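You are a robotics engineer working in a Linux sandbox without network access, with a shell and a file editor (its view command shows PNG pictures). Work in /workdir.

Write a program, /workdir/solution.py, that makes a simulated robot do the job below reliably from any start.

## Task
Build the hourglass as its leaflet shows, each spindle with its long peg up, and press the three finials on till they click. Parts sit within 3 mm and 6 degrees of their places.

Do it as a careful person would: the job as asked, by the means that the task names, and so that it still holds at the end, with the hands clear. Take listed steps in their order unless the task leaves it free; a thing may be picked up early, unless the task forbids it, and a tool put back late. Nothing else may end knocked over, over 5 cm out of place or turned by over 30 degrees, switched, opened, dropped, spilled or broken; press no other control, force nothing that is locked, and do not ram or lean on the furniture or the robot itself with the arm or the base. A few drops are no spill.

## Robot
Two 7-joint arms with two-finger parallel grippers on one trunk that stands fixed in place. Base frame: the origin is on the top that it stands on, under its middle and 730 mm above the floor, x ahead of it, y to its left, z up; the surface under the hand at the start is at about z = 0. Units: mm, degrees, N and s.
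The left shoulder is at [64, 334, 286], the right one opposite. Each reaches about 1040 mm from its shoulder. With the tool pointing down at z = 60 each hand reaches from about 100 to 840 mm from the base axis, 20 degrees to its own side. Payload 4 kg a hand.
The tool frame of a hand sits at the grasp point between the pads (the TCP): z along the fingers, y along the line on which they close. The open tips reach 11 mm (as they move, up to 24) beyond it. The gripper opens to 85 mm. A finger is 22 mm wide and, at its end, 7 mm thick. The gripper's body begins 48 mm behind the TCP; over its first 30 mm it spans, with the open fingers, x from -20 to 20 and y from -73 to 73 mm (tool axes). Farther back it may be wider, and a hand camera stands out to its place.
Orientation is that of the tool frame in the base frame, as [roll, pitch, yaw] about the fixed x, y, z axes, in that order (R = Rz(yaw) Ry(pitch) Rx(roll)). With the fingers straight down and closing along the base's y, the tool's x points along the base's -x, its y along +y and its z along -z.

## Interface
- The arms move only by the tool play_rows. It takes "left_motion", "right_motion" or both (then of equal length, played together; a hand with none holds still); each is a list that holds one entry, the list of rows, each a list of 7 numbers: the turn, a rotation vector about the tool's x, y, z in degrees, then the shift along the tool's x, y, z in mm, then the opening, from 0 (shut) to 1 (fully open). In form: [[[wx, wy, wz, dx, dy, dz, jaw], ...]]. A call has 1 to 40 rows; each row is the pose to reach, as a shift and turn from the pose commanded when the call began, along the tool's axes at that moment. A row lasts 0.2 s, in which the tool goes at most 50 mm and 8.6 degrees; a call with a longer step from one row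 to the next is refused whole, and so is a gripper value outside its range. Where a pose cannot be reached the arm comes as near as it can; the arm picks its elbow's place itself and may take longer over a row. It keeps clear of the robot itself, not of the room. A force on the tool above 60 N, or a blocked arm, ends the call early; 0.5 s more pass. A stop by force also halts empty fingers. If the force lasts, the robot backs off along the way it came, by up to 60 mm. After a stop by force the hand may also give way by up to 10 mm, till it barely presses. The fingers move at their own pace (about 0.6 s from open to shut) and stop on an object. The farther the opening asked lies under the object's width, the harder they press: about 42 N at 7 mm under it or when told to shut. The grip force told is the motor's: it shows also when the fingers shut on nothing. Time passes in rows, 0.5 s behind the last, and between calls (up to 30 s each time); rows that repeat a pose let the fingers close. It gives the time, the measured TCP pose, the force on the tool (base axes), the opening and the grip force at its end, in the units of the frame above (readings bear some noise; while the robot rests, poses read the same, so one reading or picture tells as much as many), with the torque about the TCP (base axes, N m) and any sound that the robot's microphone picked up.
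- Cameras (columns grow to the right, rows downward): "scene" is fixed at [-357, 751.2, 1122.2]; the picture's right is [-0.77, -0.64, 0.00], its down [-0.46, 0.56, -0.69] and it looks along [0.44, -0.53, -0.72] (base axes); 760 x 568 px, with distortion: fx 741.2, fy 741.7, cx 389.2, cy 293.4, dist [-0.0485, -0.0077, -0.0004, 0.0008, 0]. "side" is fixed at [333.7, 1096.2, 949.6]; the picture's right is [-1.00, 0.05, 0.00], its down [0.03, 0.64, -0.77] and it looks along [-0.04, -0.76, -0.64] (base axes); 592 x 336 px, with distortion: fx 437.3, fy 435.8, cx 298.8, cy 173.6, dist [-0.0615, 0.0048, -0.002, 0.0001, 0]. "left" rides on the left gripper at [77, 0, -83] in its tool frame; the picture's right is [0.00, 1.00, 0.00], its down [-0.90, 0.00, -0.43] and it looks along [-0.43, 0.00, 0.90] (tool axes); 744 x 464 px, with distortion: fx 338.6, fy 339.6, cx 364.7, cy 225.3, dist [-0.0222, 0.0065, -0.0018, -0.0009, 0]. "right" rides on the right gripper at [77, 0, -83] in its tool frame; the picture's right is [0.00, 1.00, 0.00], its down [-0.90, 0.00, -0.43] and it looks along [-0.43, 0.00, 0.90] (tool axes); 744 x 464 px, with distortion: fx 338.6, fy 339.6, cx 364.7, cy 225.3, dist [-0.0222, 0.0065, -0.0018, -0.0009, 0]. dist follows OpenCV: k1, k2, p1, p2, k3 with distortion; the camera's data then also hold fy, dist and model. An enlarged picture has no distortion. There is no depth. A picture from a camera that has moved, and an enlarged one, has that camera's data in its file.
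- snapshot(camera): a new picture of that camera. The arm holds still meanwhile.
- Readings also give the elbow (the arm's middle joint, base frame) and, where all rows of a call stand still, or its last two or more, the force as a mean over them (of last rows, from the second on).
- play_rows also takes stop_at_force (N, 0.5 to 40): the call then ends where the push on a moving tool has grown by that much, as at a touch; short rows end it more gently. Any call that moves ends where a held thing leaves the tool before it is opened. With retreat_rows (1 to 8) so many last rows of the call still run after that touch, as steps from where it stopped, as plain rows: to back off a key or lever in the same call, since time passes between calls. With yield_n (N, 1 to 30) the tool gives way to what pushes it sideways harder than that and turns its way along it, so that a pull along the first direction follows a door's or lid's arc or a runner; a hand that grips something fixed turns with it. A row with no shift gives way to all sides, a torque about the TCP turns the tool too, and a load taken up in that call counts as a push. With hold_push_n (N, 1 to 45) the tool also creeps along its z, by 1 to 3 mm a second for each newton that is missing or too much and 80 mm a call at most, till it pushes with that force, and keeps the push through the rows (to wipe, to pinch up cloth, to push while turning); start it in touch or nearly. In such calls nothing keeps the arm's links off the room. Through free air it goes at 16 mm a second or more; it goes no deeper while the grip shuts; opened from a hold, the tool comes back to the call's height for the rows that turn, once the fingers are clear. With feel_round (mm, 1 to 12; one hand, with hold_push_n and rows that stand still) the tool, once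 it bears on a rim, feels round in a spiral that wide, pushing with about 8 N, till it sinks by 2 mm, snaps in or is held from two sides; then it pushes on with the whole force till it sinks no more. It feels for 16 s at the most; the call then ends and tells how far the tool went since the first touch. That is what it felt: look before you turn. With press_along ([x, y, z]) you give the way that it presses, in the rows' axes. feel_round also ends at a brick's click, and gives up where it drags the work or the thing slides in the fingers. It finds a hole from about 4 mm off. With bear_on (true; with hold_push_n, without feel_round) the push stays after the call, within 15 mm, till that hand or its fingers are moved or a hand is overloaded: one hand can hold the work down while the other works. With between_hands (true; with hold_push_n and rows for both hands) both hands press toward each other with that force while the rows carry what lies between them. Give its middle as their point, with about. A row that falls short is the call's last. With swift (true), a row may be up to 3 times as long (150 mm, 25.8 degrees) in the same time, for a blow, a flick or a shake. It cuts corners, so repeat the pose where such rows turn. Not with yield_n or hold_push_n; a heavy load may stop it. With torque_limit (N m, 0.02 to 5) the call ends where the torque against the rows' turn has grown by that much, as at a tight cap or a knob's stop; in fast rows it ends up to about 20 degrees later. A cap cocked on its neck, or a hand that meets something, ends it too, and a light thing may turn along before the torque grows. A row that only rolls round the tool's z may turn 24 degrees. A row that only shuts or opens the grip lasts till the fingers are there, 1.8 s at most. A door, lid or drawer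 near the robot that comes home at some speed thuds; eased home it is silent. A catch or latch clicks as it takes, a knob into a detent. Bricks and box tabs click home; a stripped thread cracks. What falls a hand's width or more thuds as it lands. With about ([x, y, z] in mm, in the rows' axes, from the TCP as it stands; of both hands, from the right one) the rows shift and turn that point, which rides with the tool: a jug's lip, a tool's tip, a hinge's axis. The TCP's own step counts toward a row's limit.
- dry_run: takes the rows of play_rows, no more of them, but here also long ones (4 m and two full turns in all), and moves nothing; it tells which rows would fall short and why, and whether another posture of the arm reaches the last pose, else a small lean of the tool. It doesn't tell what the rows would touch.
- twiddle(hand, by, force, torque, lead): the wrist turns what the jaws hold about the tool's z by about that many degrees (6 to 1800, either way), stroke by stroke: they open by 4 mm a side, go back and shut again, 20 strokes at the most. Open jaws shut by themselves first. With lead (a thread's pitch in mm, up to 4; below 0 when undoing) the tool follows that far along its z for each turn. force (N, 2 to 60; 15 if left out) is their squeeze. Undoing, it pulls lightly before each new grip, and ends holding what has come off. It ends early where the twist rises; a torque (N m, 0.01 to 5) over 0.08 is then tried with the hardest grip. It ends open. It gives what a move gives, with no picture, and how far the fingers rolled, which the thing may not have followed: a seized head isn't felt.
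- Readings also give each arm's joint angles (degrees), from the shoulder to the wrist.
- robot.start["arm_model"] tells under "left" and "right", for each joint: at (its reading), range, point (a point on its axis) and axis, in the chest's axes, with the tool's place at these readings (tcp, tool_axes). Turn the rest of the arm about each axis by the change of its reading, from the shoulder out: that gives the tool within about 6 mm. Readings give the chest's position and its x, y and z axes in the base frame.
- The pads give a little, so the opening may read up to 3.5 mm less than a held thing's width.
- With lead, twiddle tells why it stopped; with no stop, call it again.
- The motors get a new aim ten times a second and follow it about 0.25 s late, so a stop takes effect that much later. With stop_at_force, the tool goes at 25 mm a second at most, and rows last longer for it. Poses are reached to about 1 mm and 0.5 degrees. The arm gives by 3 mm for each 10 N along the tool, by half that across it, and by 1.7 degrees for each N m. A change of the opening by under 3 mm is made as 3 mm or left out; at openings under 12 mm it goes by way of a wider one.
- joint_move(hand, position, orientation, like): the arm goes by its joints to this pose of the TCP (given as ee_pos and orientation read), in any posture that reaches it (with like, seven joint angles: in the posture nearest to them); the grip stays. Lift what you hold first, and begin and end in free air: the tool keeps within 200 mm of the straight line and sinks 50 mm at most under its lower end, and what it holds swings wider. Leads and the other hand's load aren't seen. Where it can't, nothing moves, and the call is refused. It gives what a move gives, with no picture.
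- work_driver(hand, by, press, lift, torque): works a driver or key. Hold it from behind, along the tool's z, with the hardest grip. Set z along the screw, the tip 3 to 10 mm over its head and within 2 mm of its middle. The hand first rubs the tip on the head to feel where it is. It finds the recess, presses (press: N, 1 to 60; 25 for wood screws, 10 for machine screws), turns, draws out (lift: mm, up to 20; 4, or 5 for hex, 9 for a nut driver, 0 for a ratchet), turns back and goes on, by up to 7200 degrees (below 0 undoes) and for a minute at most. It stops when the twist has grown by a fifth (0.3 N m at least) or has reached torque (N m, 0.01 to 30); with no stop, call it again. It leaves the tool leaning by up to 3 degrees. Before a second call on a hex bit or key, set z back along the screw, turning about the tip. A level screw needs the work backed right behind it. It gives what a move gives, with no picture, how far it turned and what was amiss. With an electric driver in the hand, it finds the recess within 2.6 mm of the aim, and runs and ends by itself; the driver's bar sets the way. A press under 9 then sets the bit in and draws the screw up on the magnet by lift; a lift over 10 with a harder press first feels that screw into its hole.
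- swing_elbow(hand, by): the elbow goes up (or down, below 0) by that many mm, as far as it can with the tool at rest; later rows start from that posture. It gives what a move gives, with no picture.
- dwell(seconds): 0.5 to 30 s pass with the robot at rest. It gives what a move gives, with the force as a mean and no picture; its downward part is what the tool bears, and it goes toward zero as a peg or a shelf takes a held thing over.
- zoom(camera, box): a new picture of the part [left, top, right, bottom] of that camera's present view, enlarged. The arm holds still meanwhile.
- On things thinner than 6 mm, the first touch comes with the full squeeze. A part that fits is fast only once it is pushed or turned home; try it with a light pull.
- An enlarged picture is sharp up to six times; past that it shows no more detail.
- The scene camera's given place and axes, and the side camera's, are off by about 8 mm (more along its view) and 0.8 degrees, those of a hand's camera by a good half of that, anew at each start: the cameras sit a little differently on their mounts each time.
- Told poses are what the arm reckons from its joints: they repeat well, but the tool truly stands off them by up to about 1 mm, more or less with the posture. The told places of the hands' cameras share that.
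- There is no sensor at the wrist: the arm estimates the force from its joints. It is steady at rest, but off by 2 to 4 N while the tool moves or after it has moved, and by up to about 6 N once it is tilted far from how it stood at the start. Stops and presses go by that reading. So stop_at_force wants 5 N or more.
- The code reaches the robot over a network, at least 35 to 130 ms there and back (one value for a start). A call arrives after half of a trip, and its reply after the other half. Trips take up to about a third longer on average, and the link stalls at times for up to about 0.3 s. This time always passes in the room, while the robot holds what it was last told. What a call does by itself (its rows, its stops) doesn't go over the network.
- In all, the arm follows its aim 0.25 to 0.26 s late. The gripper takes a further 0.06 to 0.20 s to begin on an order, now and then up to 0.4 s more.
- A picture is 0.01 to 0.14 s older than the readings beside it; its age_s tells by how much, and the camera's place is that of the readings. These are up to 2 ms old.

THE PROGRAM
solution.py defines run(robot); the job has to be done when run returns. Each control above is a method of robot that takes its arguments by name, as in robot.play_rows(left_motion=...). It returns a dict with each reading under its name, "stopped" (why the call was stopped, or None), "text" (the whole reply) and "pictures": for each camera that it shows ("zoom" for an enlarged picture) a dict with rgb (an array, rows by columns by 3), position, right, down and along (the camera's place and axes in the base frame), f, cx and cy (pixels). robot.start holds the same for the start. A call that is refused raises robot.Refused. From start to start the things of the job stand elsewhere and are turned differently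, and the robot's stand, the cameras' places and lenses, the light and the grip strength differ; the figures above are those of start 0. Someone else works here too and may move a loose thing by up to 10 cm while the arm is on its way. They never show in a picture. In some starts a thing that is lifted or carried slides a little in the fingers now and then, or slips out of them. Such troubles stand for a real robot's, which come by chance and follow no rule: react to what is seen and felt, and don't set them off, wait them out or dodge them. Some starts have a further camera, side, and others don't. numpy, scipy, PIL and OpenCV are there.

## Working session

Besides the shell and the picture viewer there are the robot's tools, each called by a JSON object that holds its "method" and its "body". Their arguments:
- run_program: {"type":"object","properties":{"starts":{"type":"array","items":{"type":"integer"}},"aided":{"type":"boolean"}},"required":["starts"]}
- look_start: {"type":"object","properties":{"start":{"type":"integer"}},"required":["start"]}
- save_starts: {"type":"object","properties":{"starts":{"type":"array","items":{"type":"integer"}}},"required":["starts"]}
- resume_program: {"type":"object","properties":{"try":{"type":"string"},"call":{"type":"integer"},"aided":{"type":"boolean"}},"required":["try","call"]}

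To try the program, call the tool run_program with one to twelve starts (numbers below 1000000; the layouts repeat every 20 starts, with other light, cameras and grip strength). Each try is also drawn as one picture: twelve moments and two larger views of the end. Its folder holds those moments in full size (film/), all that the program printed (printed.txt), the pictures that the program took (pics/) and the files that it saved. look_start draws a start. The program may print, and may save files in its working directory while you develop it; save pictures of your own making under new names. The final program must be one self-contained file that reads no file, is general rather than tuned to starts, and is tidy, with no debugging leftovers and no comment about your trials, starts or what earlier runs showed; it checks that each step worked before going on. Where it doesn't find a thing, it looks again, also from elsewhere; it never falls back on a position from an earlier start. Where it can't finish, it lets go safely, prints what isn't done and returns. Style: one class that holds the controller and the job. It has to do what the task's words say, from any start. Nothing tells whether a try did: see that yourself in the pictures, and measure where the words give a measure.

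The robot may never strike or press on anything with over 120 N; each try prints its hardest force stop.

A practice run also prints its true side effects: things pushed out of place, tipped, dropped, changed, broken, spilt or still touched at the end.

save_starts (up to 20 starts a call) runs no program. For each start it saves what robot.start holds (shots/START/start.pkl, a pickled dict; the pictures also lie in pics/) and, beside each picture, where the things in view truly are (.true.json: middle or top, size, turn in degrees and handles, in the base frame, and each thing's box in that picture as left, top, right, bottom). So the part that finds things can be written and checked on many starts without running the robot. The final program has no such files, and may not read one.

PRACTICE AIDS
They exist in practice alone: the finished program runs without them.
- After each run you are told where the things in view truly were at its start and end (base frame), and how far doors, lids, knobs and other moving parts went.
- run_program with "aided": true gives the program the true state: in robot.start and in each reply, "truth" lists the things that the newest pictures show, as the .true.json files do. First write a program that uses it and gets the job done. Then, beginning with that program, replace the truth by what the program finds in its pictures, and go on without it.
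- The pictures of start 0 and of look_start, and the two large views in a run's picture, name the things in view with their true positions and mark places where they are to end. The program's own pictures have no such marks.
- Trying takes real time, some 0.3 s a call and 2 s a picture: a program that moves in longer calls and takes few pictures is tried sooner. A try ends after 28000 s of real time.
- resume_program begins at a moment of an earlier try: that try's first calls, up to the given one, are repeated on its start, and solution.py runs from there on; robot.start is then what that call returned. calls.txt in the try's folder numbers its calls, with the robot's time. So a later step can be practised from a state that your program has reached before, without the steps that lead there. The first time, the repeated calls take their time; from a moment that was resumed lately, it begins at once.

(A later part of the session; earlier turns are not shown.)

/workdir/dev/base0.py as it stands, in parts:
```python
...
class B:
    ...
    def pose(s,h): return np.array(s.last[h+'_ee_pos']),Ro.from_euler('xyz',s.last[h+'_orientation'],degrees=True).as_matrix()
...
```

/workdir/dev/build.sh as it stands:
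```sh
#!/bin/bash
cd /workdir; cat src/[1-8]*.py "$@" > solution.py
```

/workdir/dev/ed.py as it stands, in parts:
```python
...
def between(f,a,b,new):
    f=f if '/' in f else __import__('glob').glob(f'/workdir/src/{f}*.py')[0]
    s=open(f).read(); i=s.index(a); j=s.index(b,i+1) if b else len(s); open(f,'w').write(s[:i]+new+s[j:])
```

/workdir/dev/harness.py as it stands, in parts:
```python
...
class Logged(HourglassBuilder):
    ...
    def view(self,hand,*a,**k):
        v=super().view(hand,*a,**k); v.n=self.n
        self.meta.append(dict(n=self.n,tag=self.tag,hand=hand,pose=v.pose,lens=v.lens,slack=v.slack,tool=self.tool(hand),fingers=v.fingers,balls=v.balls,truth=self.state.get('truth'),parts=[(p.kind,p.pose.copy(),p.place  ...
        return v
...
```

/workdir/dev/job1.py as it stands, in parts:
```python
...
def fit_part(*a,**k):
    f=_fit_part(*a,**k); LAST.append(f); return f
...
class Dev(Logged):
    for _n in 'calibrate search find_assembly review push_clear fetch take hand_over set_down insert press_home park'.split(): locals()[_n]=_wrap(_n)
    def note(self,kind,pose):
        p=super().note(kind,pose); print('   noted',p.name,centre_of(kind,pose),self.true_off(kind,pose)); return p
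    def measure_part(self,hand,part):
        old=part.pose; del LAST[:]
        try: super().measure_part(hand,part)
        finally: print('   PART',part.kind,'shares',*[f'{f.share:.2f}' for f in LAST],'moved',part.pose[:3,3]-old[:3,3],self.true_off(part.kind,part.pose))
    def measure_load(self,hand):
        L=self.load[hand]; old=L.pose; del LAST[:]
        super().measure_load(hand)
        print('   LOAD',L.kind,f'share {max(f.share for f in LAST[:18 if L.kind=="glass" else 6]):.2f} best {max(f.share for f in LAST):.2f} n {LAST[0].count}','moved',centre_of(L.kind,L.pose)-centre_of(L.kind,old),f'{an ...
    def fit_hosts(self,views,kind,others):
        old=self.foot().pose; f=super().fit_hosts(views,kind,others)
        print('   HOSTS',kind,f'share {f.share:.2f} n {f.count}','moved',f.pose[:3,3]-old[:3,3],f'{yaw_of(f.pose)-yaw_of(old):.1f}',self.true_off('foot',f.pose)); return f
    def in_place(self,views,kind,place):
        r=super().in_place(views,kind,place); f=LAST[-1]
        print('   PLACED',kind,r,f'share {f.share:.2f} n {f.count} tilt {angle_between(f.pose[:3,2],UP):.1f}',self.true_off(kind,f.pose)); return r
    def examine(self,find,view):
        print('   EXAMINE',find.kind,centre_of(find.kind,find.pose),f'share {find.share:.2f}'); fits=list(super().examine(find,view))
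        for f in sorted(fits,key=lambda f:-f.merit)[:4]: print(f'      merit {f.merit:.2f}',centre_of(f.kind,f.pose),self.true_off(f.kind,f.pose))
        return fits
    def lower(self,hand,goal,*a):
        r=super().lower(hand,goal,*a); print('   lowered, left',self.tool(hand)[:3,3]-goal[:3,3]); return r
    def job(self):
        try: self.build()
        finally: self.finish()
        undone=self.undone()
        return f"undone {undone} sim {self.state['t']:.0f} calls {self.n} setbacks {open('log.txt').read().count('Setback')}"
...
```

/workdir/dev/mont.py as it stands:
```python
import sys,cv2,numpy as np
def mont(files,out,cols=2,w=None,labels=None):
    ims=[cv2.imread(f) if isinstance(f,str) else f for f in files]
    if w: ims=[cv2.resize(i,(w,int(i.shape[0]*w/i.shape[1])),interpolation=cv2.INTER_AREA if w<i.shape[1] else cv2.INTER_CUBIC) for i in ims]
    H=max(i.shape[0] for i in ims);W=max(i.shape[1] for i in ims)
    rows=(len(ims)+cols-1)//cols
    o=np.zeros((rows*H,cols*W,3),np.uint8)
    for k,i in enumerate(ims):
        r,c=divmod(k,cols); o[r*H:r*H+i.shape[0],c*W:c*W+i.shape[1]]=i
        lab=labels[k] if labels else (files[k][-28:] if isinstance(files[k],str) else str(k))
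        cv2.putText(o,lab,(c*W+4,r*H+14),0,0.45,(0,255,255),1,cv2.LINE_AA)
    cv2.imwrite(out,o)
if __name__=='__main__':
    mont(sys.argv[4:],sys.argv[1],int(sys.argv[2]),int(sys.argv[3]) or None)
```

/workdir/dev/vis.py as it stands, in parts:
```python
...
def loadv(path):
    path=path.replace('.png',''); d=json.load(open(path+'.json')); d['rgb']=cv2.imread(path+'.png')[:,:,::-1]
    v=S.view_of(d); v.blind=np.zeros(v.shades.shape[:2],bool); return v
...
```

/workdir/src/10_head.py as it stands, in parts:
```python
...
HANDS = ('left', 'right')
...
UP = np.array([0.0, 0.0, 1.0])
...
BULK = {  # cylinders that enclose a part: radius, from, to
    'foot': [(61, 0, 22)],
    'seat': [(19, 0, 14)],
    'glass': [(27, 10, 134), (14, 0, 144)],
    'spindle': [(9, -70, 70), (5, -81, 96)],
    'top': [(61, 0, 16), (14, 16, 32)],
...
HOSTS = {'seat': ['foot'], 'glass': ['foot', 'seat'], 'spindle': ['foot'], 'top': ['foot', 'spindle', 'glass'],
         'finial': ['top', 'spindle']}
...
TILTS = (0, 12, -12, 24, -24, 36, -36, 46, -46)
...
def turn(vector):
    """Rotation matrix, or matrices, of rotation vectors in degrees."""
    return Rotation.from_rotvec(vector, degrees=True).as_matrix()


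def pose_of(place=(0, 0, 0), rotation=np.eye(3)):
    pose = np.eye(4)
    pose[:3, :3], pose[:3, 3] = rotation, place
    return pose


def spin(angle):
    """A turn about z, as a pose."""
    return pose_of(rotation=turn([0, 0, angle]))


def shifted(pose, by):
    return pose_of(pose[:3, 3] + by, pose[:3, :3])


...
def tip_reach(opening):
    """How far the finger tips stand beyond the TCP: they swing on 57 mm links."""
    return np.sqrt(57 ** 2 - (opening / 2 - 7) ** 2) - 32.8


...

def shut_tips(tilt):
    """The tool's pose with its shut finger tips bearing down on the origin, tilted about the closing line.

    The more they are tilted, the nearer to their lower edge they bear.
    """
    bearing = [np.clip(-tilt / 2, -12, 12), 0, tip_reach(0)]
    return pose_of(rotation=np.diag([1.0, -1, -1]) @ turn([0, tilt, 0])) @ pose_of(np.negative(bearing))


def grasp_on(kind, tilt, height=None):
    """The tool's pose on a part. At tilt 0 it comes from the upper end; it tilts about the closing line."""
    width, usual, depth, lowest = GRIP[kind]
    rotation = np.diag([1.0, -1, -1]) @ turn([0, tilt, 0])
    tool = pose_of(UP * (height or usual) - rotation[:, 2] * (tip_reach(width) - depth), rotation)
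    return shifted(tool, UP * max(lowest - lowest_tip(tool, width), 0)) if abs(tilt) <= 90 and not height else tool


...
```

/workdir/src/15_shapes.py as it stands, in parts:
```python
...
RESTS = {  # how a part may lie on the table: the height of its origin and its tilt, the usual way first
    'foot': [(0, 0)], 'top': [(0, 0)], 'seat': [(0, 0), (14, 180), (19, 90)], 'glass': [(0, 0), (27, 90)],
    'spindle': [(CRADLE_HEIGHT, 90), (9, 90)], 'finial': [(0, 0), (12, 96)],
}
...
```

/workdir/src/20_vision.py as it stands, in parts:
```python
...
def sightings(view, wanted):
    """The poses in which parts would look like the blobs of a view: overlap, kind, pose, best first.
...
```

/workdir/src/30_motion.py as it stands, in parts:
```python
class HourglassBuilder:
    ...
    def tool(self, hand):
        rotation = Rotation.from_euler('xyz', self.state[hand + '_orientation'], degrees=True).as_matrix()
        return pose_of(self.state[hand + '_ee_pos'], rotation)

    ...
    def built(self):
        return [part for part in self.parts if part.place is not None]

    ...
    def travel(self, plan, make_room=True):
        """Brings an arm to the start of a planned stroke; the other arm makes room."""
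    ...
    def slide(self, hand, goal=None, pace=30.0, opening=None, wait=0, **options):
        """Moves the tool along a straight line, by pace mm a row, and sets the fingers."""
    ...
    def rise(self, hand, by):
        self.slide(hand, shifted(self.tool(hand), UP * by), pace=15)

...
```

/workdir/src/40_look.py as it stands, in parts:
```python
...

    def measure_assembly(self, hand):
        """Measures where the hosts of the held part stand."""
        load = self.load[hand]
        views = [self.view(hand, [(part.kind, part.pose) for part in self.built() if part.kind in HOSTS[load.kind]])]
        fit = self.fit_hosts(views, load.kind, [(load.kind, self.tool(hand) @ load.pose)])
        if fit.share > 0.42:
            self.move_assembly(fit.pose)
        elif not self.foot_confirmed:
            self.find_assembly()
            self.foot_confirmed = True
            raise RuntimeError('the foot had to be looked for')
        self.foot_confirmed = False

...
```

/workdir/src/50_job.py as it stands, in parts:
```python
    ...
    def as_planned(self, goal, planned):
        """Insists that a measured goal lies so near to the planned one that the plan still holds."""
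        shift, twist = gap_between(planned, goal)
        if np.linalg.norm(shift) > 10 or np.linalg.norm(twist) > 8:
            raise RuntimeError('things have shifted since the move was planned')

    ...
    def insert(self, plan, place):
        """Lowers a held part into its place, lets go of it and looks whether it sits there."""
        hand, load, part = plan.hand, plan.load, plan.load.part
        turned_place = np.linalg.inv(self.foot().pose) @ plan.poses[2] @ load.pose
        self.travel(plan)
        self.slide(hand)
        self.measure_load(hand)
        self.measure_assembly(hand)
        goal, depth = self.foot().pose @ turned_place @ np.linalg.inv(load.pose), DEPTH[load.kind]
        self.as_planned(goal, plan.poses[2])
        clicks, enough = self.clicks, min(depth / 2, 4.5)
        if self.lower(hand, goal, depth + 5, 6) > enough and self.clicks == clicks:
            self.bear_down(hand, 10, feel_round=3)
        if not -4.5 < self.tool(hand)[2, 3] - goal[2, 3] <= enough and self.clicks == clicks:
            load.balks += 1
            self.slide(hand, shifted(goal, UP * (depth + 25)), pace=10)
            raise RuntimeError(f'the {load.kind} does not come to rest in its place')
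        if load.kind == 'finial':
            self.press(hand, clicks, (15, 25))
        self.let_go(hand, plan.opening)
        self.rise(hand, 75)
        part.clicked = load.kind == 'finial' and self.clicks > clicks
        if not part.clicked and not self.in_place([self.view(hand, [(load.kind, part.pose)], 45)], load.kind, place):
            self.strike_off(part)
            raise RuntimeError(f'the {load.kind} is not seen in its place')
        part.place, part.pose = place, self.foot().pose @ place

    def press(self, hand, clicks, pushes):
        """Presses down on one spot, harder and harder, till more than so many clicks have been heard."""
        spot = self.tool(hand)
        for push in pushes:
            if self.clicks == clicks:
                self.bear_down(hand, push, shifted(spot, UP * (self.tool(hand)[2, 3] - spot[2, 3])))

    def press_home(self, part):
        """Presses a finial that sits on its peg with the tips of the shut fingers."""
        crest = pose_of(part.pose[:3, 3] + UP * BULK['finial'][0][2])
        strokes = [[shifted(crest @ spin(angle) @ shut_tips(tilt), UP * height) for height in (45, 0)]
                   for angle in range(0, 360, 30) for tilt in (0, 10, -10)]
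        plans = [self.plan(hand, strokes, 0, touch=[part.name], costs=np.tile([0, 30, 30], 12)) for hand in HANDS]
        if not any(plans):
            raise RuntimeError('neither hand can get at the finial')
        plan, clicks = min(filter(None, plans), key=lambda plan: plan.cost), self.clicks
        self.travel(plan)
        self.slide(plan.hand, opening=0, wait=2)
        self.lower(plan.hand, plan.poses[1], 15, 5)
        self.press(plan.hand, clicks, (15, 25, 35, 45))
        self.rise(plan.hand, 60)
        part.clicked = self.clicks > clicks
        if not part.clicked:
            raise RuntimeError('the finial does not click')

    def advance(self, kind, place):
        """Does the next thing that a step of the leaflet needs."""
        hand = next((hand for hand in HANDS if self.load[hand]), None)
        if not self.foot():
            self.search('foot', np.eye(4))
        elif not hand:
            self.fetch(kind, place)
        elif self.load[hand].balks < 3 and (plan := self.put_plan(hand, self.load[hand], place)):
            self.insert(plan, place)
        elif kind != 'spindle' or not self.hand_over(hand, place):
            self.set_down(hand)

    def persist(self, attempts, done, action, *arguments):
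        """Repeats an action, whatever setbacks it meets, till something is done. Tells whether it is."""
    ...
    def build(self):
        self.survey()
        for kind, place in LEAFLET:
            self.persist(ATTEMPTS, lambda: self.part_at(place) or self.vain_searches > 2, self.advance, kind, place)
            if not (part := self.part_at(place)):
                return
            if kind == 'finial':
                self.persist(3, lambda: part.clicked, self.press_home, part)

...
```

```bash
cd /workdir && python - <<'E'
import sys; sys.path.insert(0,'/workdir/dev'); from ed import *
between('10','def shut_tips','def grasp_on','''def shut_tips(tilt, aside=0):
    """The tool's pose with its shut finger tips pointing down at the origin, tilted about the closing line.

    aside: how far the origin lies from the middle of the tips, along the tool's x.
    """
    return pose_of(rotation=np.diag([1.0, -1, -1]) @ turn([0, tilt, 0])) @ pose_of([-aside, 0, -tip_reach(0)])


''')
between('40','    def measure_assembly','        if fit.share > 0.42','''    def measure_assembly(self, hand, kind):
        """Measures where the parts stand that take a part of this kind."""
        load = self.load[hand]
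        views = [self.view(hand, [(part.kind, part.pose) for part in self.built() if part.kind in HOSTS[kind]])]
        fit = self.fit_hosts(views, kind, [(kind, self.tool(hand) @ load.pose)] if load else [])
''')
sub('50','self.measure_assembly(hand)','self.measure_assembly(hand, load.kind)')
between('50','    def press_home','    def advance','''    def press_plan(self, hand, part):
        """The best way to bring the shut finger tips down on a finial; tilted ones bear with their lower edge."""
        crest = part.pose @ pose_of(UP * BULK['finial'][0][2])
        turns = list(itertools.product(range(0, 360, 15), TILTS))
        tools = [crest @ spin(angle) @ shut_tips(tilt, np.clip(-tilt / 2, -12, 12)) for angle, tilt in turns]
        return self.plan(hand, [[shifted(tool, UP * 45), tool] for tool in tools], 0, touch=[part.name],
                         costs=np.array([5 * abs(tilt) for _, tilt in turns]))

    def press_home(self, part):
        """Presses a finial that sits on its peg till it clicks."""
        plans = [plan for hand in HANDS if (plan := self.press_plan(hand, part))]
        if not plans:
            raise RuntimeError('neither hand can get at the finial')
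        plan = min(plans, key=lambda plan: plan.cost)
        hand, stance, clicks = plan.hand, np.linalg.inv(part.pose) @ plan.poses[1], self.clicks
        self.slide(hand, opening=0, wait=2)
        self.travel(plan)
        self.measure_assembly(hand, 'finial')
        self.as_planned(part.pose @ stance, plan.poses[1])
        if abs(self.lower(hand, part.pose @ stance, 15, 5)) < 8:
            self.press(hand, clicks, (15, 25, 35, 45))
        self.rise(hand, 60)
        part.clicked = self.clicks > clicks
        if not part.clicked:
            raise RuntimeError('the finial does not click')

''')
sub('50',"self.persist(3, lambda: part.clicked","self.persist(8, lambda: part.clicked")
E
sed -i 's/calibrate search find_assembly/calibrate search find_assembly/' dev/job1.py; dev/build.sh dev/harness.py dev/job1.py; python - <<'E'
import sys; sys.path[:0]=['dev']
from vis import *
R='runs/021_start69/pics/'
for n,c in [(161,0),(163,0),(166,0),(169,0),(173,0),(177,0),(207,0),(209,0),(211,0),(214,0),(218,0),(224,0),(229,0),(236,0),(247,0),(260,0),(266,0),(329,1),(333,1),(336,1),(340,1),(343,1)]:
    f=glob.glob(R+f'{n}_*.png')[0]; v=loadv(f); v.fingers=[]; v.slack=S.CAMERA_SLACK
    rests=[(h+(17 if c else 0),t) for h,t in S.RESTS['seat']]
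    fits=sorted((S.fit_part([v],'seat',p,(4,4,.3,.3,.3,5)) for ov,k,p in S.sightings(v,{'seat':rests})[:12]),key=lambda f:-f.share)
    print(n,*[f'| {f.share:.2f} end {f.end} {f.pose[:3,2].round(1)}' for f in fits[:4]])
E
```

```text
161 | 0.67 end 1 [0. 0. 1.] | 0.67 end 1 [0. 0. 1.] | 0.66 end 1 [0. 0. 1.] | 0.62 end -1 [0. 0. 1.]
163 | 0.77 end -1 [0. 0. 1.] | 0.77 end -1 [0. 0. 1.] | 0.69 end 1 [0. 0. 1.] | 0.69 end 1 [0. 0. 1.]
166 | 0.72 end -1 [0. 0. 1.] | 0.72 end -1 [0. 0. 1.] | 0.66 end 1 [0. 0. 1.] | 0.66 end 1 [0. 0. 1.]
169 | 0.66 end 1 [0. 0. 1.] | 0.63 end 1 [-0.  0.  1.] | 0.61 end -1 [-0. -0.  1.] | 0.61 end 1 [-0. -0.  1.]
173 | 0.77 end -1 [-0. -0.  1.] | 0.76 end -1 [-0. -0.  1.] | 0.65 end -1 [ 0. -1.  0.] | 0.65 end 1 [-0. -0.  1.]
177 | 0.89 end -1 [-0.  0.  1.] | 0.89 end -1 [-0.  0.  1.] | 0.83 end 1 [-0.  0.  1.] | 0.82 end 1 [-0.  0.  1.]
207 | 0.76 end 0 [ 0.9 -0.5 -0. ] | 0.75 end 0 [ 0.9 -0.5 -0. ] | 0.75 end 0 [ 0.9 -0.5 -0. ] | 0.75 end 0 [ 0.9 -0.5 -0. ]
209 | 0.72 end 0 [-0.9  0.5  0. ] | 0.72 end 0 [-0.9  0.5  0. ] | 0.72 end 0 [-0.9  0.5  0. ] | 0.72 end 0 [-0.9  0.5  0. ]
211 | 0.71 end 0 [-0.9  0.5  0. ] | 0.71 end 0 [-0.9  0.5  0. ] | 0.71 end 0 [-0.9  0.5  0. ] | 0.70 end 0 [-0.9  0.5  0. ]
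214 | 0.78 end 0 [ 0.9 -0.5  0. ] | 0.78 end 0 [ 0.9 -0.5  0. ] | 0.78 end 0 [ 0.9 -0.5  0. ] | 0.78 end 0 [ 0.9 -0.5  0. ]
218 | 0.72 end 0 [-0.9  0.5  0. ] | 0.72 end 0 [-0.9  0.5  0. ] | 0.72 end 0 [-0.9  0.5  0. ] | 0.72 end 0 [-0.9  0.5  0. ]
224 | 0.90 end 1 [ 0.9 -0.5 -0. ] | 0.90 end 1 [ 0.9 -0.5 -0. ] | 0.89 end 1 [ 0.9 -0.5 -0. ] | 0.84 end 1 [ 0.9 -0.5 -0. ]
229 | 0.81 end 0 [-0.9  0.5  0. ] | 0.81 end 0 [-0.9  0.5  0. ] | 0.81 end 0 [-0.9  0.5  0. ] | 0.81 end 0 [-0.9  0.5  0. ]
236 | 0.84 end 0 [ 0.9 -0.5 -0. ] | 0.84 end 0 [ 0.9 -0.5 -0. ] | 0.84 end 0 [ 0.9 -0.5 -0. ] | 0.84 end 0 [ 0.9 -0.5 -0. ]
247 | 0.84 end 0 [-0.9  0.5  0. ] | 0.84 end 0 [-0.9  0.5  0. ] | 0.84 end 0 [-0.9  0.5  0. ] | 0.84 end 0 [-0.9  0.5  0. ]
260 | 0.67 end 0 [-0.9  0.5  0. ] | 0.67 end 0 [-0.9  0.5  0. ] | 0.67 end 0 [-0.9  0.5  0. ] | 0.67 end 0 [-0.9  0.5  0. ]
266 | 0.81 end -1 [ 0.9 -0.5 -0. ] | 0.80 end -1 [ 0.9 -0.5 -0. ] | 0.80 end -1 [ 0.9 -0.5 -0. ] | 0.71 end 1 [ 0.9 -0.5  0. ]
329 | 0.93 end 1 [-0. -0. -1.] | 0.93 end 1 [-0. -0. -1.] | 0.93 end 1 [-0. -0. -1.] | 0.54 end -1 [-0. -0. -1.]
333 | 0.92 end 1 [ 0. -0. -1.] | 0.92 end 1 [ 0. -0. -1.] | 0.55 end 0 [-0.2 -1.  -0. ] | 0.53 end -1 [ 0. -0. -1.]
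336 | 0.90 end 1 [-0.  0. -1.] | 0.90 end 1 [-0.  0. -1.] | 0.53 end -1 [-0. -0. -1.] | 0.53 end -1 [-0. -0. -1.]
340 | 0.90 end 1 [ 0.  0. -1.] | 0.90 end 1 [ 0.  0. -1.] | 0.59 end -1 [ 0.1 -1.   0. ] | 0.57 end -1 [ 0.5 -0.8  0. ]
343 | 0.88 end 1 [ 0.  0. -1.] | 0.88 end 1 [ 0.  0. -1.] | 0.63 end -1 [-0.3 -1.   0. ] | 0.62 end -1 [-0.1 -1.   0. ]
```

{"method": "run_program", "body": {"starts": [69,71,72,66], "aided": false}}

```text
start 69: the program ran to its end; ended at 774 s after 374 calls; force stops 0; side effects: none; picture: runs/022_start69/film.png
truly, at the start (base frame, mm): hourglass foot middle [241.0, -299.0, 11.0], turned -95.0 degrees; cork seat middle [147.0, -456.0, 7.0], turned -61.0 degrees; sand glass middle [114.0, -805.0, 72.0], turned 55.0 degrees; knobbed hourglass top middle [78.0, -594.0, 16.0], turned 105.0 degrees; turned spindle middle [330.0, -73.0, 21.0], turned -92.0 degrees; turned spindle middle [328.0, -123.0, 21.0], turned -92.0 degrees; turned spindle middle [326.0, -173.0, 21.0], turned -92.0 degrees; acorn finial middle [412.0, -312.0, 13.0], turned 5.0 degrees; acorn finial middle [10.0, -124.0, 13.0], turned -152.0 degrees; acorn finial middle [278.0, 22.0, 13.0], turned 45.0 degrees; hourglass leaflet middle [411.0, -684.0, 133.0], turned -104.0 degrees; spindle cradle middle [321.0, -122.0, 9.0], turned -92.0 degrees; turned bowl middle [335.0, 270.0, 28.0], turned -90.0 degrees
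truly, at the end (base frame, mm): hourglass foot middle [242.0, -299.0, 11.0], turned -95.0 degrees; cork seat middle [242.0, -299.0, 24.0], turned -11.0 degrees; sand glass middle [242.0, -299.0, 94.0], turned -24.0 degrees; knobbed hourglass top middle [242.0, -299.0, 178.0], turned -95.0 degrees; turned spindle middle [286.0, -303.0, 100.0], turned -170.0 degrees; turned spindle middle [223.0, -258.0, 100.0], turned -65.0 degrees; turned spindle middle [216.0, -336.0, 100.0], turned -125.0 degrees; acorn finial middle [286.0, -303.0, 191.0], turned -116.0 degrees; acorn finial middle [216.0, -336.0, 191.0], turned -71.0 degrees; acorn finial middle [223.0, -258.0, 191.0], turned 113.0 degrees; chuck leaflet middle [534.0, 340.0, 133.0], turned -90.0 degrees; turned bowl middle [335.0, 270.0, 28.0], turned -90.0 degrees; hourglass leaflet middle [411.0, -684.0, 133.0], turned -104.0 degrees
undone [] sim 774 calls 373 setbacks 0 real 1349 cpu 279

start 71: the program ran to its end; ended at 1218 s after 533 calls; force stops 0; side effects: none; picture: runs/022_start71/film.png
truly, at the start (base frame, mm): hourglass foot middle [612.0, 44.0, 11.0], turned 143.0 degrees; cork seat middle [219.0, -76.0, 7.0], turned 61.0 degrees; sand glass middle [300.0, -325.0, 72.0], turned -11.0 degrees; knobbed hourglass top middle [377.0, -140.0, 16.0], turned -8.0 degrees; turned spindle middle [447.0, 309.0, 21.0], turned -88.0 degrees; turned spindle middle [448.0, 259.0, 21.0], turned -88.0 degrees; turned spindle middle [449.0, 209.0, 21.0], turned -88.0 degrees; acorn finial middle [328.0, -39.0, 13.0], turned 51.0 degrees; acorn finial middle [313.0, 352.0, 13.0], turned -94.0 degrees; acorn finial middle [193.0, 187.0, 13.0], turned -20.0 degrees; spindle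 cradle middle [440.0, 259.0, 9.0], turned -88.0 degrees; hourglass leaflet middle [602.0, -326.0, 133.0], turned -95.0 degrees
truly, at the end (base frame, mm): hourglass foot middle [616.0, 47.0, 11.0], turned 137.0 degrees; cork seat middle [616.0, 47.0, 24.0], turned 109.0 degrees; sand glass middle [616.0, 47.0, 94.0], turned 132.0 degrees; knobbed hourglass top middle [616.0, 47.0, 178.0], turned 17.0 degrees; turned spindle middle [660.0, 37.0, 100.0], turned -13.0 degrees; turned spindle middle [603.0, 90.0, 100.0], turned 107.0 degrees; turned spindle middle [586.0, 14.0, 100.0], turned 46.0 degrees; acorn finial middle [586.0, 14.0, 191.0], turned -148.0 degrees; acorn finial middle [603.0, 89.0, 191.0], turned 48.0 degrees; acorn finial middle [660.0, 37.0, 192.0], turned 166.0 degrees; hourglass leaflet middle [602.0, -326.0, 133.0], turned -95.0 degrees; spindle cradle middle [440.0, 259.0, 9.0], turned -88.0 degrees; turned bowl middle [435.0, 670.0, 28.0], turned -90.0 degrees
undone [] sim 1218 calls 530 setbacks 3 real 2005 cpu 466

start 72: the program ran to its end; ended at 850 s after 400 calls; force stops 0; side effects: none; picture: runs/022_start72/film.png
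truly, at the start (base frame, mm): hourglass foot middle [228.0, -325.0, 11.0], turned 150.0 degrees; cork seat middle [383.0, -101.0, 7.0], turned 18.0 degrees; sand glass middle [438.0, -464.0, 72.0], turned 100.0 degrees; knobbed hourglass top middle [481.0, -267.0, 16.0], turned -88.0 degrees; turned spindle middle [204.0, 30.0, 21.0], turned -55.0 degrees; turned spindle middle [232.0, -11.0, 21.0], turned -55.0 degrees; turned spindle middle [261.0, -52.0, 21.0], turned -55.0 degrees; acorn finial middle [395.0, 124.0, 13.0], turned -82.0 degrees; acorn finial middle [70.0, 119.0, 13.0], turned 66.0 degrees; acorn finial middle [284.0, -161.0, 13.0], turned -121.0 degrees; spindle cradle middle [226.0, -15.0, 9.0], turned -55.0 degrees; hourglass leaflet middle [622.0, -61.0, 133.0], turned -45.0 degrees
truly, at the end (base frame, mm): hourglass foot middle [228.0, -325.0, 11.0], turned 150.0 degrees; cork seat middle [229.0, -326.0, 24.0], turned 31.0 degrees; sand glass middle [229.0, -326.0, 94.0], turned 32.0 degrees; knobbed hourglass top middle [229.0, -325.0, 178.0], turned -89.0 degrees; turned spindle middle [206.0, -364.0, 100.0], turned -120.0 degrees; turned spindle middle [206.0, -287.0, 100.0], turned 134.0 degrees; turned spindle middle [274.0, -325.0, 100.0], turned -16.0 degrees; acorn finial middle [206.0, -364.0, 191.0], turned 41.0 degrees; acorn finial middle [274.0, -324.0, 191.0], turned -130.0 degrees; acorn finial middle [206.0, -287.0, 191.0], turned 165.0 degrees
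undone [] sim 850 calls 399 setbacks 0 real 1420 cpu 252

start 66: the program ran to its end; ended at 867 s after 421 calls; force stops 0; side effects: none; picture: runs/022_start66/film.png
truly, at the start (base frame, mm): hourglass foot middle [266.0, 196.0, 11.0], turned 27.0 degrees; cork seat middle [304.0, -381.0, 7.0], turned 133.0 degrees; sand glass middle [350.0, -48.0, 72.0], turned 164.0 degrees; knobbed hourglass top middle [205.0, -180.0, 16.0], turned -94.0 degrees; turned spindle middle [318.0, 438.0, 21.0], turned -81.0 degrees; turned spindle middle [326.0, 388.0, 21.0], turned -81.0 degrees; turned spindle middle [334.0, 339.0, 21.0], turned -81.0 degrees; acorn finial middle [539.0, 129.0, 13.0], turned 157.0 degrees; acorn finial middle [432.0, 117.0, 13.0], turned 107.0 degrees; acorn finial middle [123.0, 272.0, 13.0], turned -169.0 degrees; spindle cradle middle [318.0, 387.0, 9.0], turned -81.0 degrees; turned bowl middle [435.0, 770.0, 28.0], turned -90.0 degrees; hourglass leaflet middle [590.0, -221.0, 133.0], turned -85.0 degrees
truly, at the end (base frame, mm): hourglass foot middle [266.0, 196.0, 11.0], turned 27.0 degrees; cork seat middle [266.0, 196.0, 24.0], turned -114.0 degrees; sand glass middle [266.0, 196.0, 94.0], turned -166.0 degrees; knobbed hourglass top middle [266.0, 196.0, 178.0], turned -93.0 degrees; turned spindle middle [246.0, 236.0, 100.0], turned 102.0 degrees; turned spindle middle [311.0, 193.0, 100.0], turned -5.0 degrees; turned spindle middle [241.0, 158.0, 100.0], turned 71.0 degrees; acorn finial middle [241.0, 158.0, 191.0], turned -84.0 degrees; acorn finial middle [246.0, 236.0, 191.0], turned -4.0 degrees; acorn finial middle [311.0, 193.0, 191.0], turned -82.0 degrees; spindle cradle middle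 [318.0, 387.0, 9.0], turned -81.0 degrees
undone [] sim 867 calls 419 setbacks 3 real 1443 cpu 299
```

```bash
cd /workdir && cat dev/sb.sh; grep -n "Setback\|HOSTS\|^> \|snap\|stopped" runs/022_start71/log.txt | cut -c1-170 | sed -n 1,140p
```

```text
#!/bin/bash
# setbacks of the logs of a run
for f in /workdir/runs/$1_start*/log.txt; do echo "== $(basename $(dirname $f))"; grep -n -E "Setback|> search|> find_a|> set_down|> review|Traceback|Giving|Not done|blocked|over 60|force on the tool was|thud|crack" $f | sed -E 's/ F [-0-9. ]+ w / w /' | cut -c1-130 | awk -F: '{k=$0; sub(/^[0-9]+:/,"",k); if(k!=p) print; p=k}' | head -${2:-14}; done
10:> park left
29:> park left
69:> calibrate left
84:> calibrate right
109:> fetch seat
110:> take left seat 17
122:> insert left
128:   HOSTS seat share 0.75 n 422 moved [0.03 0.37 0.32] -0.4 untold
131:  #144 pl t289 612.7 43.3 49.5 F -0.6 -0.9 0.1 w 37.2 (3s) stopped in row 6 (left hand): the force on the tool changed by as much as was asked; the commanded pose now
137:   HOSTS seat share 0.44 n 391 moved [ 2.35  2.43 -0.22] -1.3 untold
139:Setback: the seat is not seen in its place.
140:> fetch seat
141:> search seat
142:> park left
145:> park right
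151:   HOSTS seat share 0.54 n 1765 moved [3.63 2.61 0.27] -2.7 untold
154:> fetch glass
155:> take right glass 14
166:> insert right
171:   HOSTS glass share 0.47 n 493 moved [ 3.21  2.42 -0.36] -1.1 untold
179:   HOSTS glass share 0.51 n 551 moved [1.16 0.56 0.24] -2.7 untold
181:> fetch spindle
182:> take left spindle 11
193:> hand_over left
206:> insert right
215:   HOSTS spindle share 0.28 n 145 moved [1.36 0.39 0.07] -0.1 untold
216:> find_assembly 
217:> park left
219:> park right
247:Setback: the foot had to be looked for.
248:> insert right
253:   HOSTS spindle share 0.75 n 461 moved [-0.7  -1.68  0.07] 1.7 untold
261:   HOSTS spindle share 0.65 n 447 moved [-0.41  0.37  0.14] 0.2 untold
263:> fetch spindle
264:> take left spindle 16
275:> hand_over left
288:> insert right
289:> park left
298:   HOSTS spindle share 0.25 n 143 moved [ 0.62 -0.42 -0.03] 0.8 untold
299:> find_assembly 
300:> park left
302:> park right
349:Setback: the foot had to be looked for.
350:> insert right
356:   HOSTS spindle share 0.26 n 145 moved [0.27 0.17 0.01] 0.1 untold
364:   HOSTS spindle share 0.45 n 117 moved [0.34 0.28 0.03] -0.0 untold
366:> fetch spindle
367:> take right spindle 15
368:> park left
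381:> hand_over right
392:> insert left
397:   HOSTS spindle share 0.64 n 270 moved [-0.17  1.33  0.31] 0.0 untold
405:   HOSTS spindle share 0.54 n 365 moved [-0.18  0.52  0.01] -0.0 untold
407:> fetch top
408:> take left top 12
409:> park right
423:> insert left
428:   HOSTS top share 0.45 n 781 moved [ 0.22 -0.08 -0.14] -0.3 untold
436:   HOSTS top share 0.53 n 566 moved [-0.25  0.33  0.13] 0.1 untold
438:> fetch finial
439:> take left finial 18
451:> insert left
456:   HOSTS finial share 0.60 n 690 moved [ 0.14 -0.65  0.01] -0.2 untold
466:   HOSTS finial share 0.61 n 665 moved [ 0.1  -0.35  0.05] 0.6 untold
468:> press_home finial 18
471:   HOSTS finial share 0.61 n 662 moved [-0.23 -0.   -0.08] 0.6 untold
477:  #471 pl t1090 587.5 13.7 226.9 F -1.9 -0.9 24.5 w 0.0 (4s) heard: snap
479:> fetch finial
480:> take left finial 19
492:> insert left
497:   HOSTS finial share 0.78 n 216 moved [0.44 0.12 0.46] -0.7 untold
503:  #492 pl t1146 656.3 36.6 203.5 F -2.0 -0.1 23.4 w 21.1 (5s) heard: snap
507:> fetch finial
508:> take left finial 20
520:> insert left
525:   HOSTS finial share 0.60 n 745 moved [-0.42  0.09 -0.35] 0.3 untold
528:  #513 pl t1190 602.5 91.6 206.8 F -1.6 0.6 1.9 w 21.6 (6s) stopped in row 8 (left hand): the force on the tool changed by as much as was asked; the commanded pose no
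535:   HOSTS finial share 0.61 n 695 moved [ 0.07 -0.17  0.16] 0.0 untold
537:> press_home finial 20
540:   HOSTS finial share 0.57 n 568 moved [-0.03  0.28  0.09] -0.1 untold
543:  #525 pl t1208 603.0 90.4 228.5 F -0.1 -0.3 2.4 w 0.0 (4s) stopped in row 7 (left hand): the force on the tool changed by as much as was asked; the commanded pose no
546:  #527 pl t1212 604.2 89.6 226.9 F -1.3 1.4 23.8 w 0.0 (4s) heard: snap
548:> park left
552:{'play_rows': 466, 'joint_move': 758, 'snapshot': 103, 'zoom': 67}
```

```bash
cd /workdir && grep -n -B6 -A3 "Setback" runs/022_start66/log.txt | cut -c1-190
```

```text
424-  #390 pl t795 240.5 157.8 219.2 F 0.9 0.2 -0.3 w 22.0 (1s)
425-  #391 pl t797 241.0 157.0 204.5 F 1.0 0.3 -0.2 w 22.0 (4s) heard: snap stopped in row 7 (left hand): the force on the tool changed by as much as was asked; the commanded pose now li
426-   lowered, left [ 0.7  -0.73 -0.32]
427-  #392 pl t799 240.9 157.1 204.9 F 1.1 0.1 0.5 w 33.5 (2s)
428-  #393 pl t800 240.0 157.5 280.4 F 0.0 -1.7 -1.4 w 33.5 (1s)
429-> fetch finial
430:Setback: neither hand can get at the finial.
431-> fetch finial
432:Setback: neither hand can get at the finial.
433-> fetch finial
434:Setback: neither hand can get at the finial.
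435-> fetch finial
436-> take left finial 20
437-  #394 jl t827 172.8 222.5 263.4 F 0.6 0.5 -2.1 w 33.5 (15s)
```

```bash
cd /workdir && sed -n 109,180p runs/022_start71/log.txt | cut -c1-200; cat dev/show.py
```

```text
> fetch seat
> take left seat 17
  #126 jl t260 293.4 31.9 141.1 F -0.9 -0.8 -0.2 w 85.2 (24s)
  #127 jl t261 220.6 -78.0 104.0 F -1.6 -0.6 0.6 w 85.2 (2s)
  #128 pl t262 220.6 -78.0 104.3 F -1.8 -0.4 0.6 w 56.4 (1s)
   PART seat shares 0.59 0.59 moved [-1.4   2.08  0.  ] untold
  #130 pl t264 219.5 -74.9 103.9 F -0.8 -1.0 0.4 w 56.4 (1s)
  #131 pl t266 218.6 -75.6 54.8 F 0.6 0.4 -0.6 w 56.4 (2s)
  #132 pl t267 219.7 -77.0 54.8 F -0.1 -0.1 -2.1 w 56.4 (1s)
  #133 pl t269 219.6 -74.8 29.6 F -0.3 -0.4 0.3 w 56.4 (2s)
   lowered, left [0.42 0.93 0.18]
  #134 pl t271 219.6 -74.8 29.7 F -0.4 -0.3 0.4 w 37.2 (2s)
  #135 pl t272 219.1 -75.3 84.3 F -0.8 0.4 0.3 w 37.2 (3s)
> insert left
  #136 jl t278 231.6 59.8 95.0 F -2.4 -0.3 0.4 w 37.2 (9s)
  #137 jl t280 499.1 227.2 128.0 F 0.1 -1.5 -0.2 w 37.2 (4s)
  #138 jl t282 612.5 43.6 76.1 F -0.9 0.1 -0.5 w 37.2 (4s)
  #139 pl t283 612.2 43.6 76.3 F -0.9 0.1 -0.6 w 37.2 (1s)
   LOAD seat share 0.79 best 0.79 n 322 moved [-0.21  0.22 -0.72] 0.2 untold
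   HOSTS seat share 0.75 n 422 moved [0.03 0.37 0.32] -0.4 untold
  #142 pl t286 611.7 43.5 56.3 F 0.0 -0.4 -0.6 w 37.2 (3s)
  #143 pl t287 611.6 43.3 56.5 F -0.4 0.5 -0.1 w 37.2 (1s)
  #144 pl t289 612.7 43.3 49.5 F -0.6 -0.9 0.1 w 37.2 (3s) stopped in row 6 (left hand): the force on the tool changed by as much as was asked; the commanded pose now li
   lowered, left [ 0.59 -0.29  3.2 ]
  #145 pl t302 617.1 47.4 45.1 F -3.4 3.4 9.4 w 37.2 (26s) the left tool went since the first touch: [4.5, 4.0, -3.7]
  #146 pl t303 617.0 47.0 45.1 F -1.6 2.5 6.4 w 37.2 (2s)
  #147 pl t305 616.7 47.1 45.2 F -0.2 -0.8 -0.2 w 50.4 (2s)
  #148 pl t306 616.1 44.8 116.6 F -0.4 -2.1 -0.7 w 50.4 (1s)
   HOSTS seat share 0.44 n 391 moved [ 2.35  2.43 -0.22] -1.3 untold
   PLACED seat False share 0.65 n 331 tilt 0.9 untold
Setback: the seat is not seen in its place.
> fetch seat
> search seat
> park left
  #150 jl t309 550.6 191.2 289.6 F -0.9 0.3 0.4 w 50.4 (3s)
  #151 jl t311 439.8 429.8 399.9 F -1.0 -0.7 0.1 w 50.4 (2s)
> park right
  #152 jr t317 439.5 -430.4 400.1 F 2.3 1.1 -0.1 w 85.2 (5s)
  #153 jr t323 550.6 -17.8 292.7 F 3.2 0.4 -0.1 w 85.2 (4s)
  #154 pr t324 550.3 -17.4 292.7 F 3.1 1.3 -0.2 w 85.2 (1s)
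  #156 pr t325 573.2 20.5 299.7 F 0.6 1.1 0.5 w 85.2 (1s)
  #158 pr t326 534.7 41.0 312.3 F 1.9 1.0 0.4 w 85.2 (1s)
   HOSTS seat share 0.54 n 1765 moved [3.63 2.61 0.27] -2.7 untold
   PLACED seat True share 0.61 n 897 tilt 3.3 untold
   noted seat 21 [612.34  43.89  24.32] untold
> fetch glass
> take right glass 14
  #160 jr t344 297.6 -325.3 189.3 F 1.3 2.1 0.5 w 85.2 (9s)
  #161 pr t345 297.6 -325.3 189.2 F 1.3 1.9 0.3 w 72.5 (1s)
   PART glass shares 0.41 0.41 moved [1.16 0.36 0.  ] untold
  #163 pr t346 300.1 -324.1 189.3 F -0.3 0.2 0.8 w 72.5 (1s)
  #164 pr t349 299.4 -324.9 139.4 F -0.9 0.3 1.5 w 72.0 (2s)
  #165 pr t350 299.2 -324.8 139.5 F -0.8 0.1 1.9 w 72.0 (1s)
  #166 pr t352 299.8 -325.0 114.4 F 0.4 -0.4 0.7 w 72.0 (2s)
   lowered, left [ 0.38 -0.23 -0.04]
  #167 pr t354 299.5 -325.0 114.9 F 0.3 -0.5 -0.3 w 53.5 (2s)
  #168 pr t355 299.5 -325.1 170.4 F -0.1 0.1 -1.5 w 53.5 (1s)
> insert right
  #169 jr t360 497.0 -179.7 380.2 F 1.5 -0.3 -2.3 w 53.5 (4s)
  #170 jr t364 611.0 43.6 170.8 F 1.8 1.7 -1.2 w 53.5 (3s)
  #171 pr t364 610.9 43.7 171.1 F 1.3 1.3 -0.7 w 53.5 (1s)
   LOAD glass share 0.64 best 0.64 n 538 moved [-0.6   0.18 -0.07] 0.1 untold
   HOSTS glass share 0.47 n 493 moved [ 3.21  2.42 -0.36] -1.1 untold
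  #174 pr t371 615.5 45.5 151.2 F 1.8 1.3 -1.8 w 53.5 (2s)
  #175 pr t372 616.0 46.6 150.9 F 1.0 0.4 -1.4 w 53.5 (1s)
  #176 pr t374 615.5 47.6 136.9 F 1.1 0.8 5.1 w 53.5 (2s)
   lowered, left [ 0.28  1.27 -0.14]
  #177 pr t375 615.4 47.7 136.8 F 1.4 0.7 4.3 w 53.5 (1s)
  #178 pr t376 615.3 47.6 136.9 F 1.5 0.7 -0.2 w 66.5 (2s)
  #179 pr t378 614.8 46.5 207.4 F 2.2 1.8 1.1 w 66.5 (1s)
   HOSTS glass share 0.51 n 551 moved [1.16 0.56 0.24] -2.7 untold
   PLACED glass True share 0.52 n 532 tilt 0.8 untold
import sys; sys.path[:0]=['.','dev']
from vis import *
r=sys.argv[1]; ns=[int(a) for a in sys.argv[2:]]
vs=load_run('runs/'+r,lambda m:m['n'] in ns)
ims=[]
for v in vs:
    m=v.m; bodies=[(k,p) for k,p,b in m['parts'] if b]
    scr=[(m['load'][0],m['tool']@m['load'][1])] if m['load'] else []
    im=draw(v,bodies+scr) if bodies+scr else bgr(v)
    cv2.putText(im,f"{m['n']} {m['tag']}",(5,20),0,.6,(255,0,0),2); ims.append(fitbox(im,744,464))
W=2; H=(len(ims)+1)//2; out=np.zeros((464*H,744*min(W,len(ims)),3),np.uint8)
for i,im in enumerate(ims): out[i//2*464:i//2*464+im.shape[0],i%2*744:i%2*744+im.shape[1]]=im
cv2.imwrite('v/show.png',out)
```

```bash
cd /workdir && sed -n 206,216p runs/022_start71/log.txt | cut -c1-120; sed -n 288,299p runs/022_start71/log.txt | cut -c1-120; python - <<'E'
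import pickle
m=pickle.load(open('/workdir/runs/022_start71/meta.pkl','rb'))
print([(x['n'],x['tag']) for x in m if x['tag']=='insert'])
E
```

```text
> insert right
  #201 jr t460 496.4 -78.3 191.7 F 1.0 0.9 -0.9 w 17.6 (6s)
  #202 jr t463 534.9 46.2 403.1 F 2.9 1.7 -2.3 w 17.6 (5s)
   REFUSED joint_move it found no way there; nothing moved
  #203 jr t466 578.2 67.8 282.7 F 2.4 0.7 -2.0 w 17.6 (6s)
  #204 jr t470 643.7 116.6 226.7 F 1.8 1.3 -1.0 w 17.6 (6s)
  #205 jr t471 679.4 37.1 203.4 F 1.4 1.2 -0.5 w 17.6 (2s)
  #206 pr t472 679.4 36.4 202.5 F 2.3 2.2 -0.9 w 17.6 (1s)
   LOAD spindle share 0.66 best 0.66 n 653 moved [-0.31  0.3   0.72] 0.3 untold
   HOSTS spindle share 0.28 n 145 moved [1.36 0.39 0.07] -0.1 untold
> find_assembly 
> insert right
> park left
  #284 jl t686 440.2 429.9 400.5 F 0.0 -2.5 -0.3 w 40.4 (11s)
  #285 jr t691 500.8 30.6 210.0 F 2.9 1.9 -1.5 w 17.6 (7s)
  #286 jr t693 590.8 177.9 211.9 F 1.1 0.7 -0.3 w 17.6 (3s)
  #287 jr t695 654.2 98.2 209.4 F 1.2 2.4 -1.1 w 17.6 (2s)
  #288 jr t696 669.9 147.2 201.8 F 2.0 0.2 -1.4 w 17.6 (1s)
  #289 jr t697 679.4 32.6 203.5 F 0.8 1.3 -0.7 w 17.6 (2s)
  #290 pr t698 679.4 32.6 203.6 F 1.6 1.1 -1.0 w 17.6 (1s)
   LOAD spindle share 0.66 best 0.66 n 657 moved [-0.22 -0.08  0.9 ] 0.4 untold
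   HOSTS spindle share 0.25 n 143 moved [ 0.62 -0.42 -0.03] 0.8 untold
> find_assembly 
[(140, 'insert'), (141, 'insert'), (149, 'insert'), (172, 'insert'), (173, 'insert'), (180, 'insert'), (207, 'insert'), (208, 'insert'), (255, 'insert'), (256, 'insert'), (263, 'insert'), (291, 'insert'), (292, 'insert'), (374, 'insert'), (375, 'insert'), (382, 'insert'), (407, 'insert'), (408, 'insert'), (415, 'insert'), (431, 'insert'), (432, 'insert'), (439, 'insert'), (453, 'insert'), (454, 'insert'), (463, 'insert'), (486, 'insert'), (487, 'insert'), (509, 'insert'), (510, 'insert'), (519, 'insert')]
```

```bash
cd /workdir && python dev/show.py 022_start71 149 208 256 263 292 382
```

```text
(no output)
```

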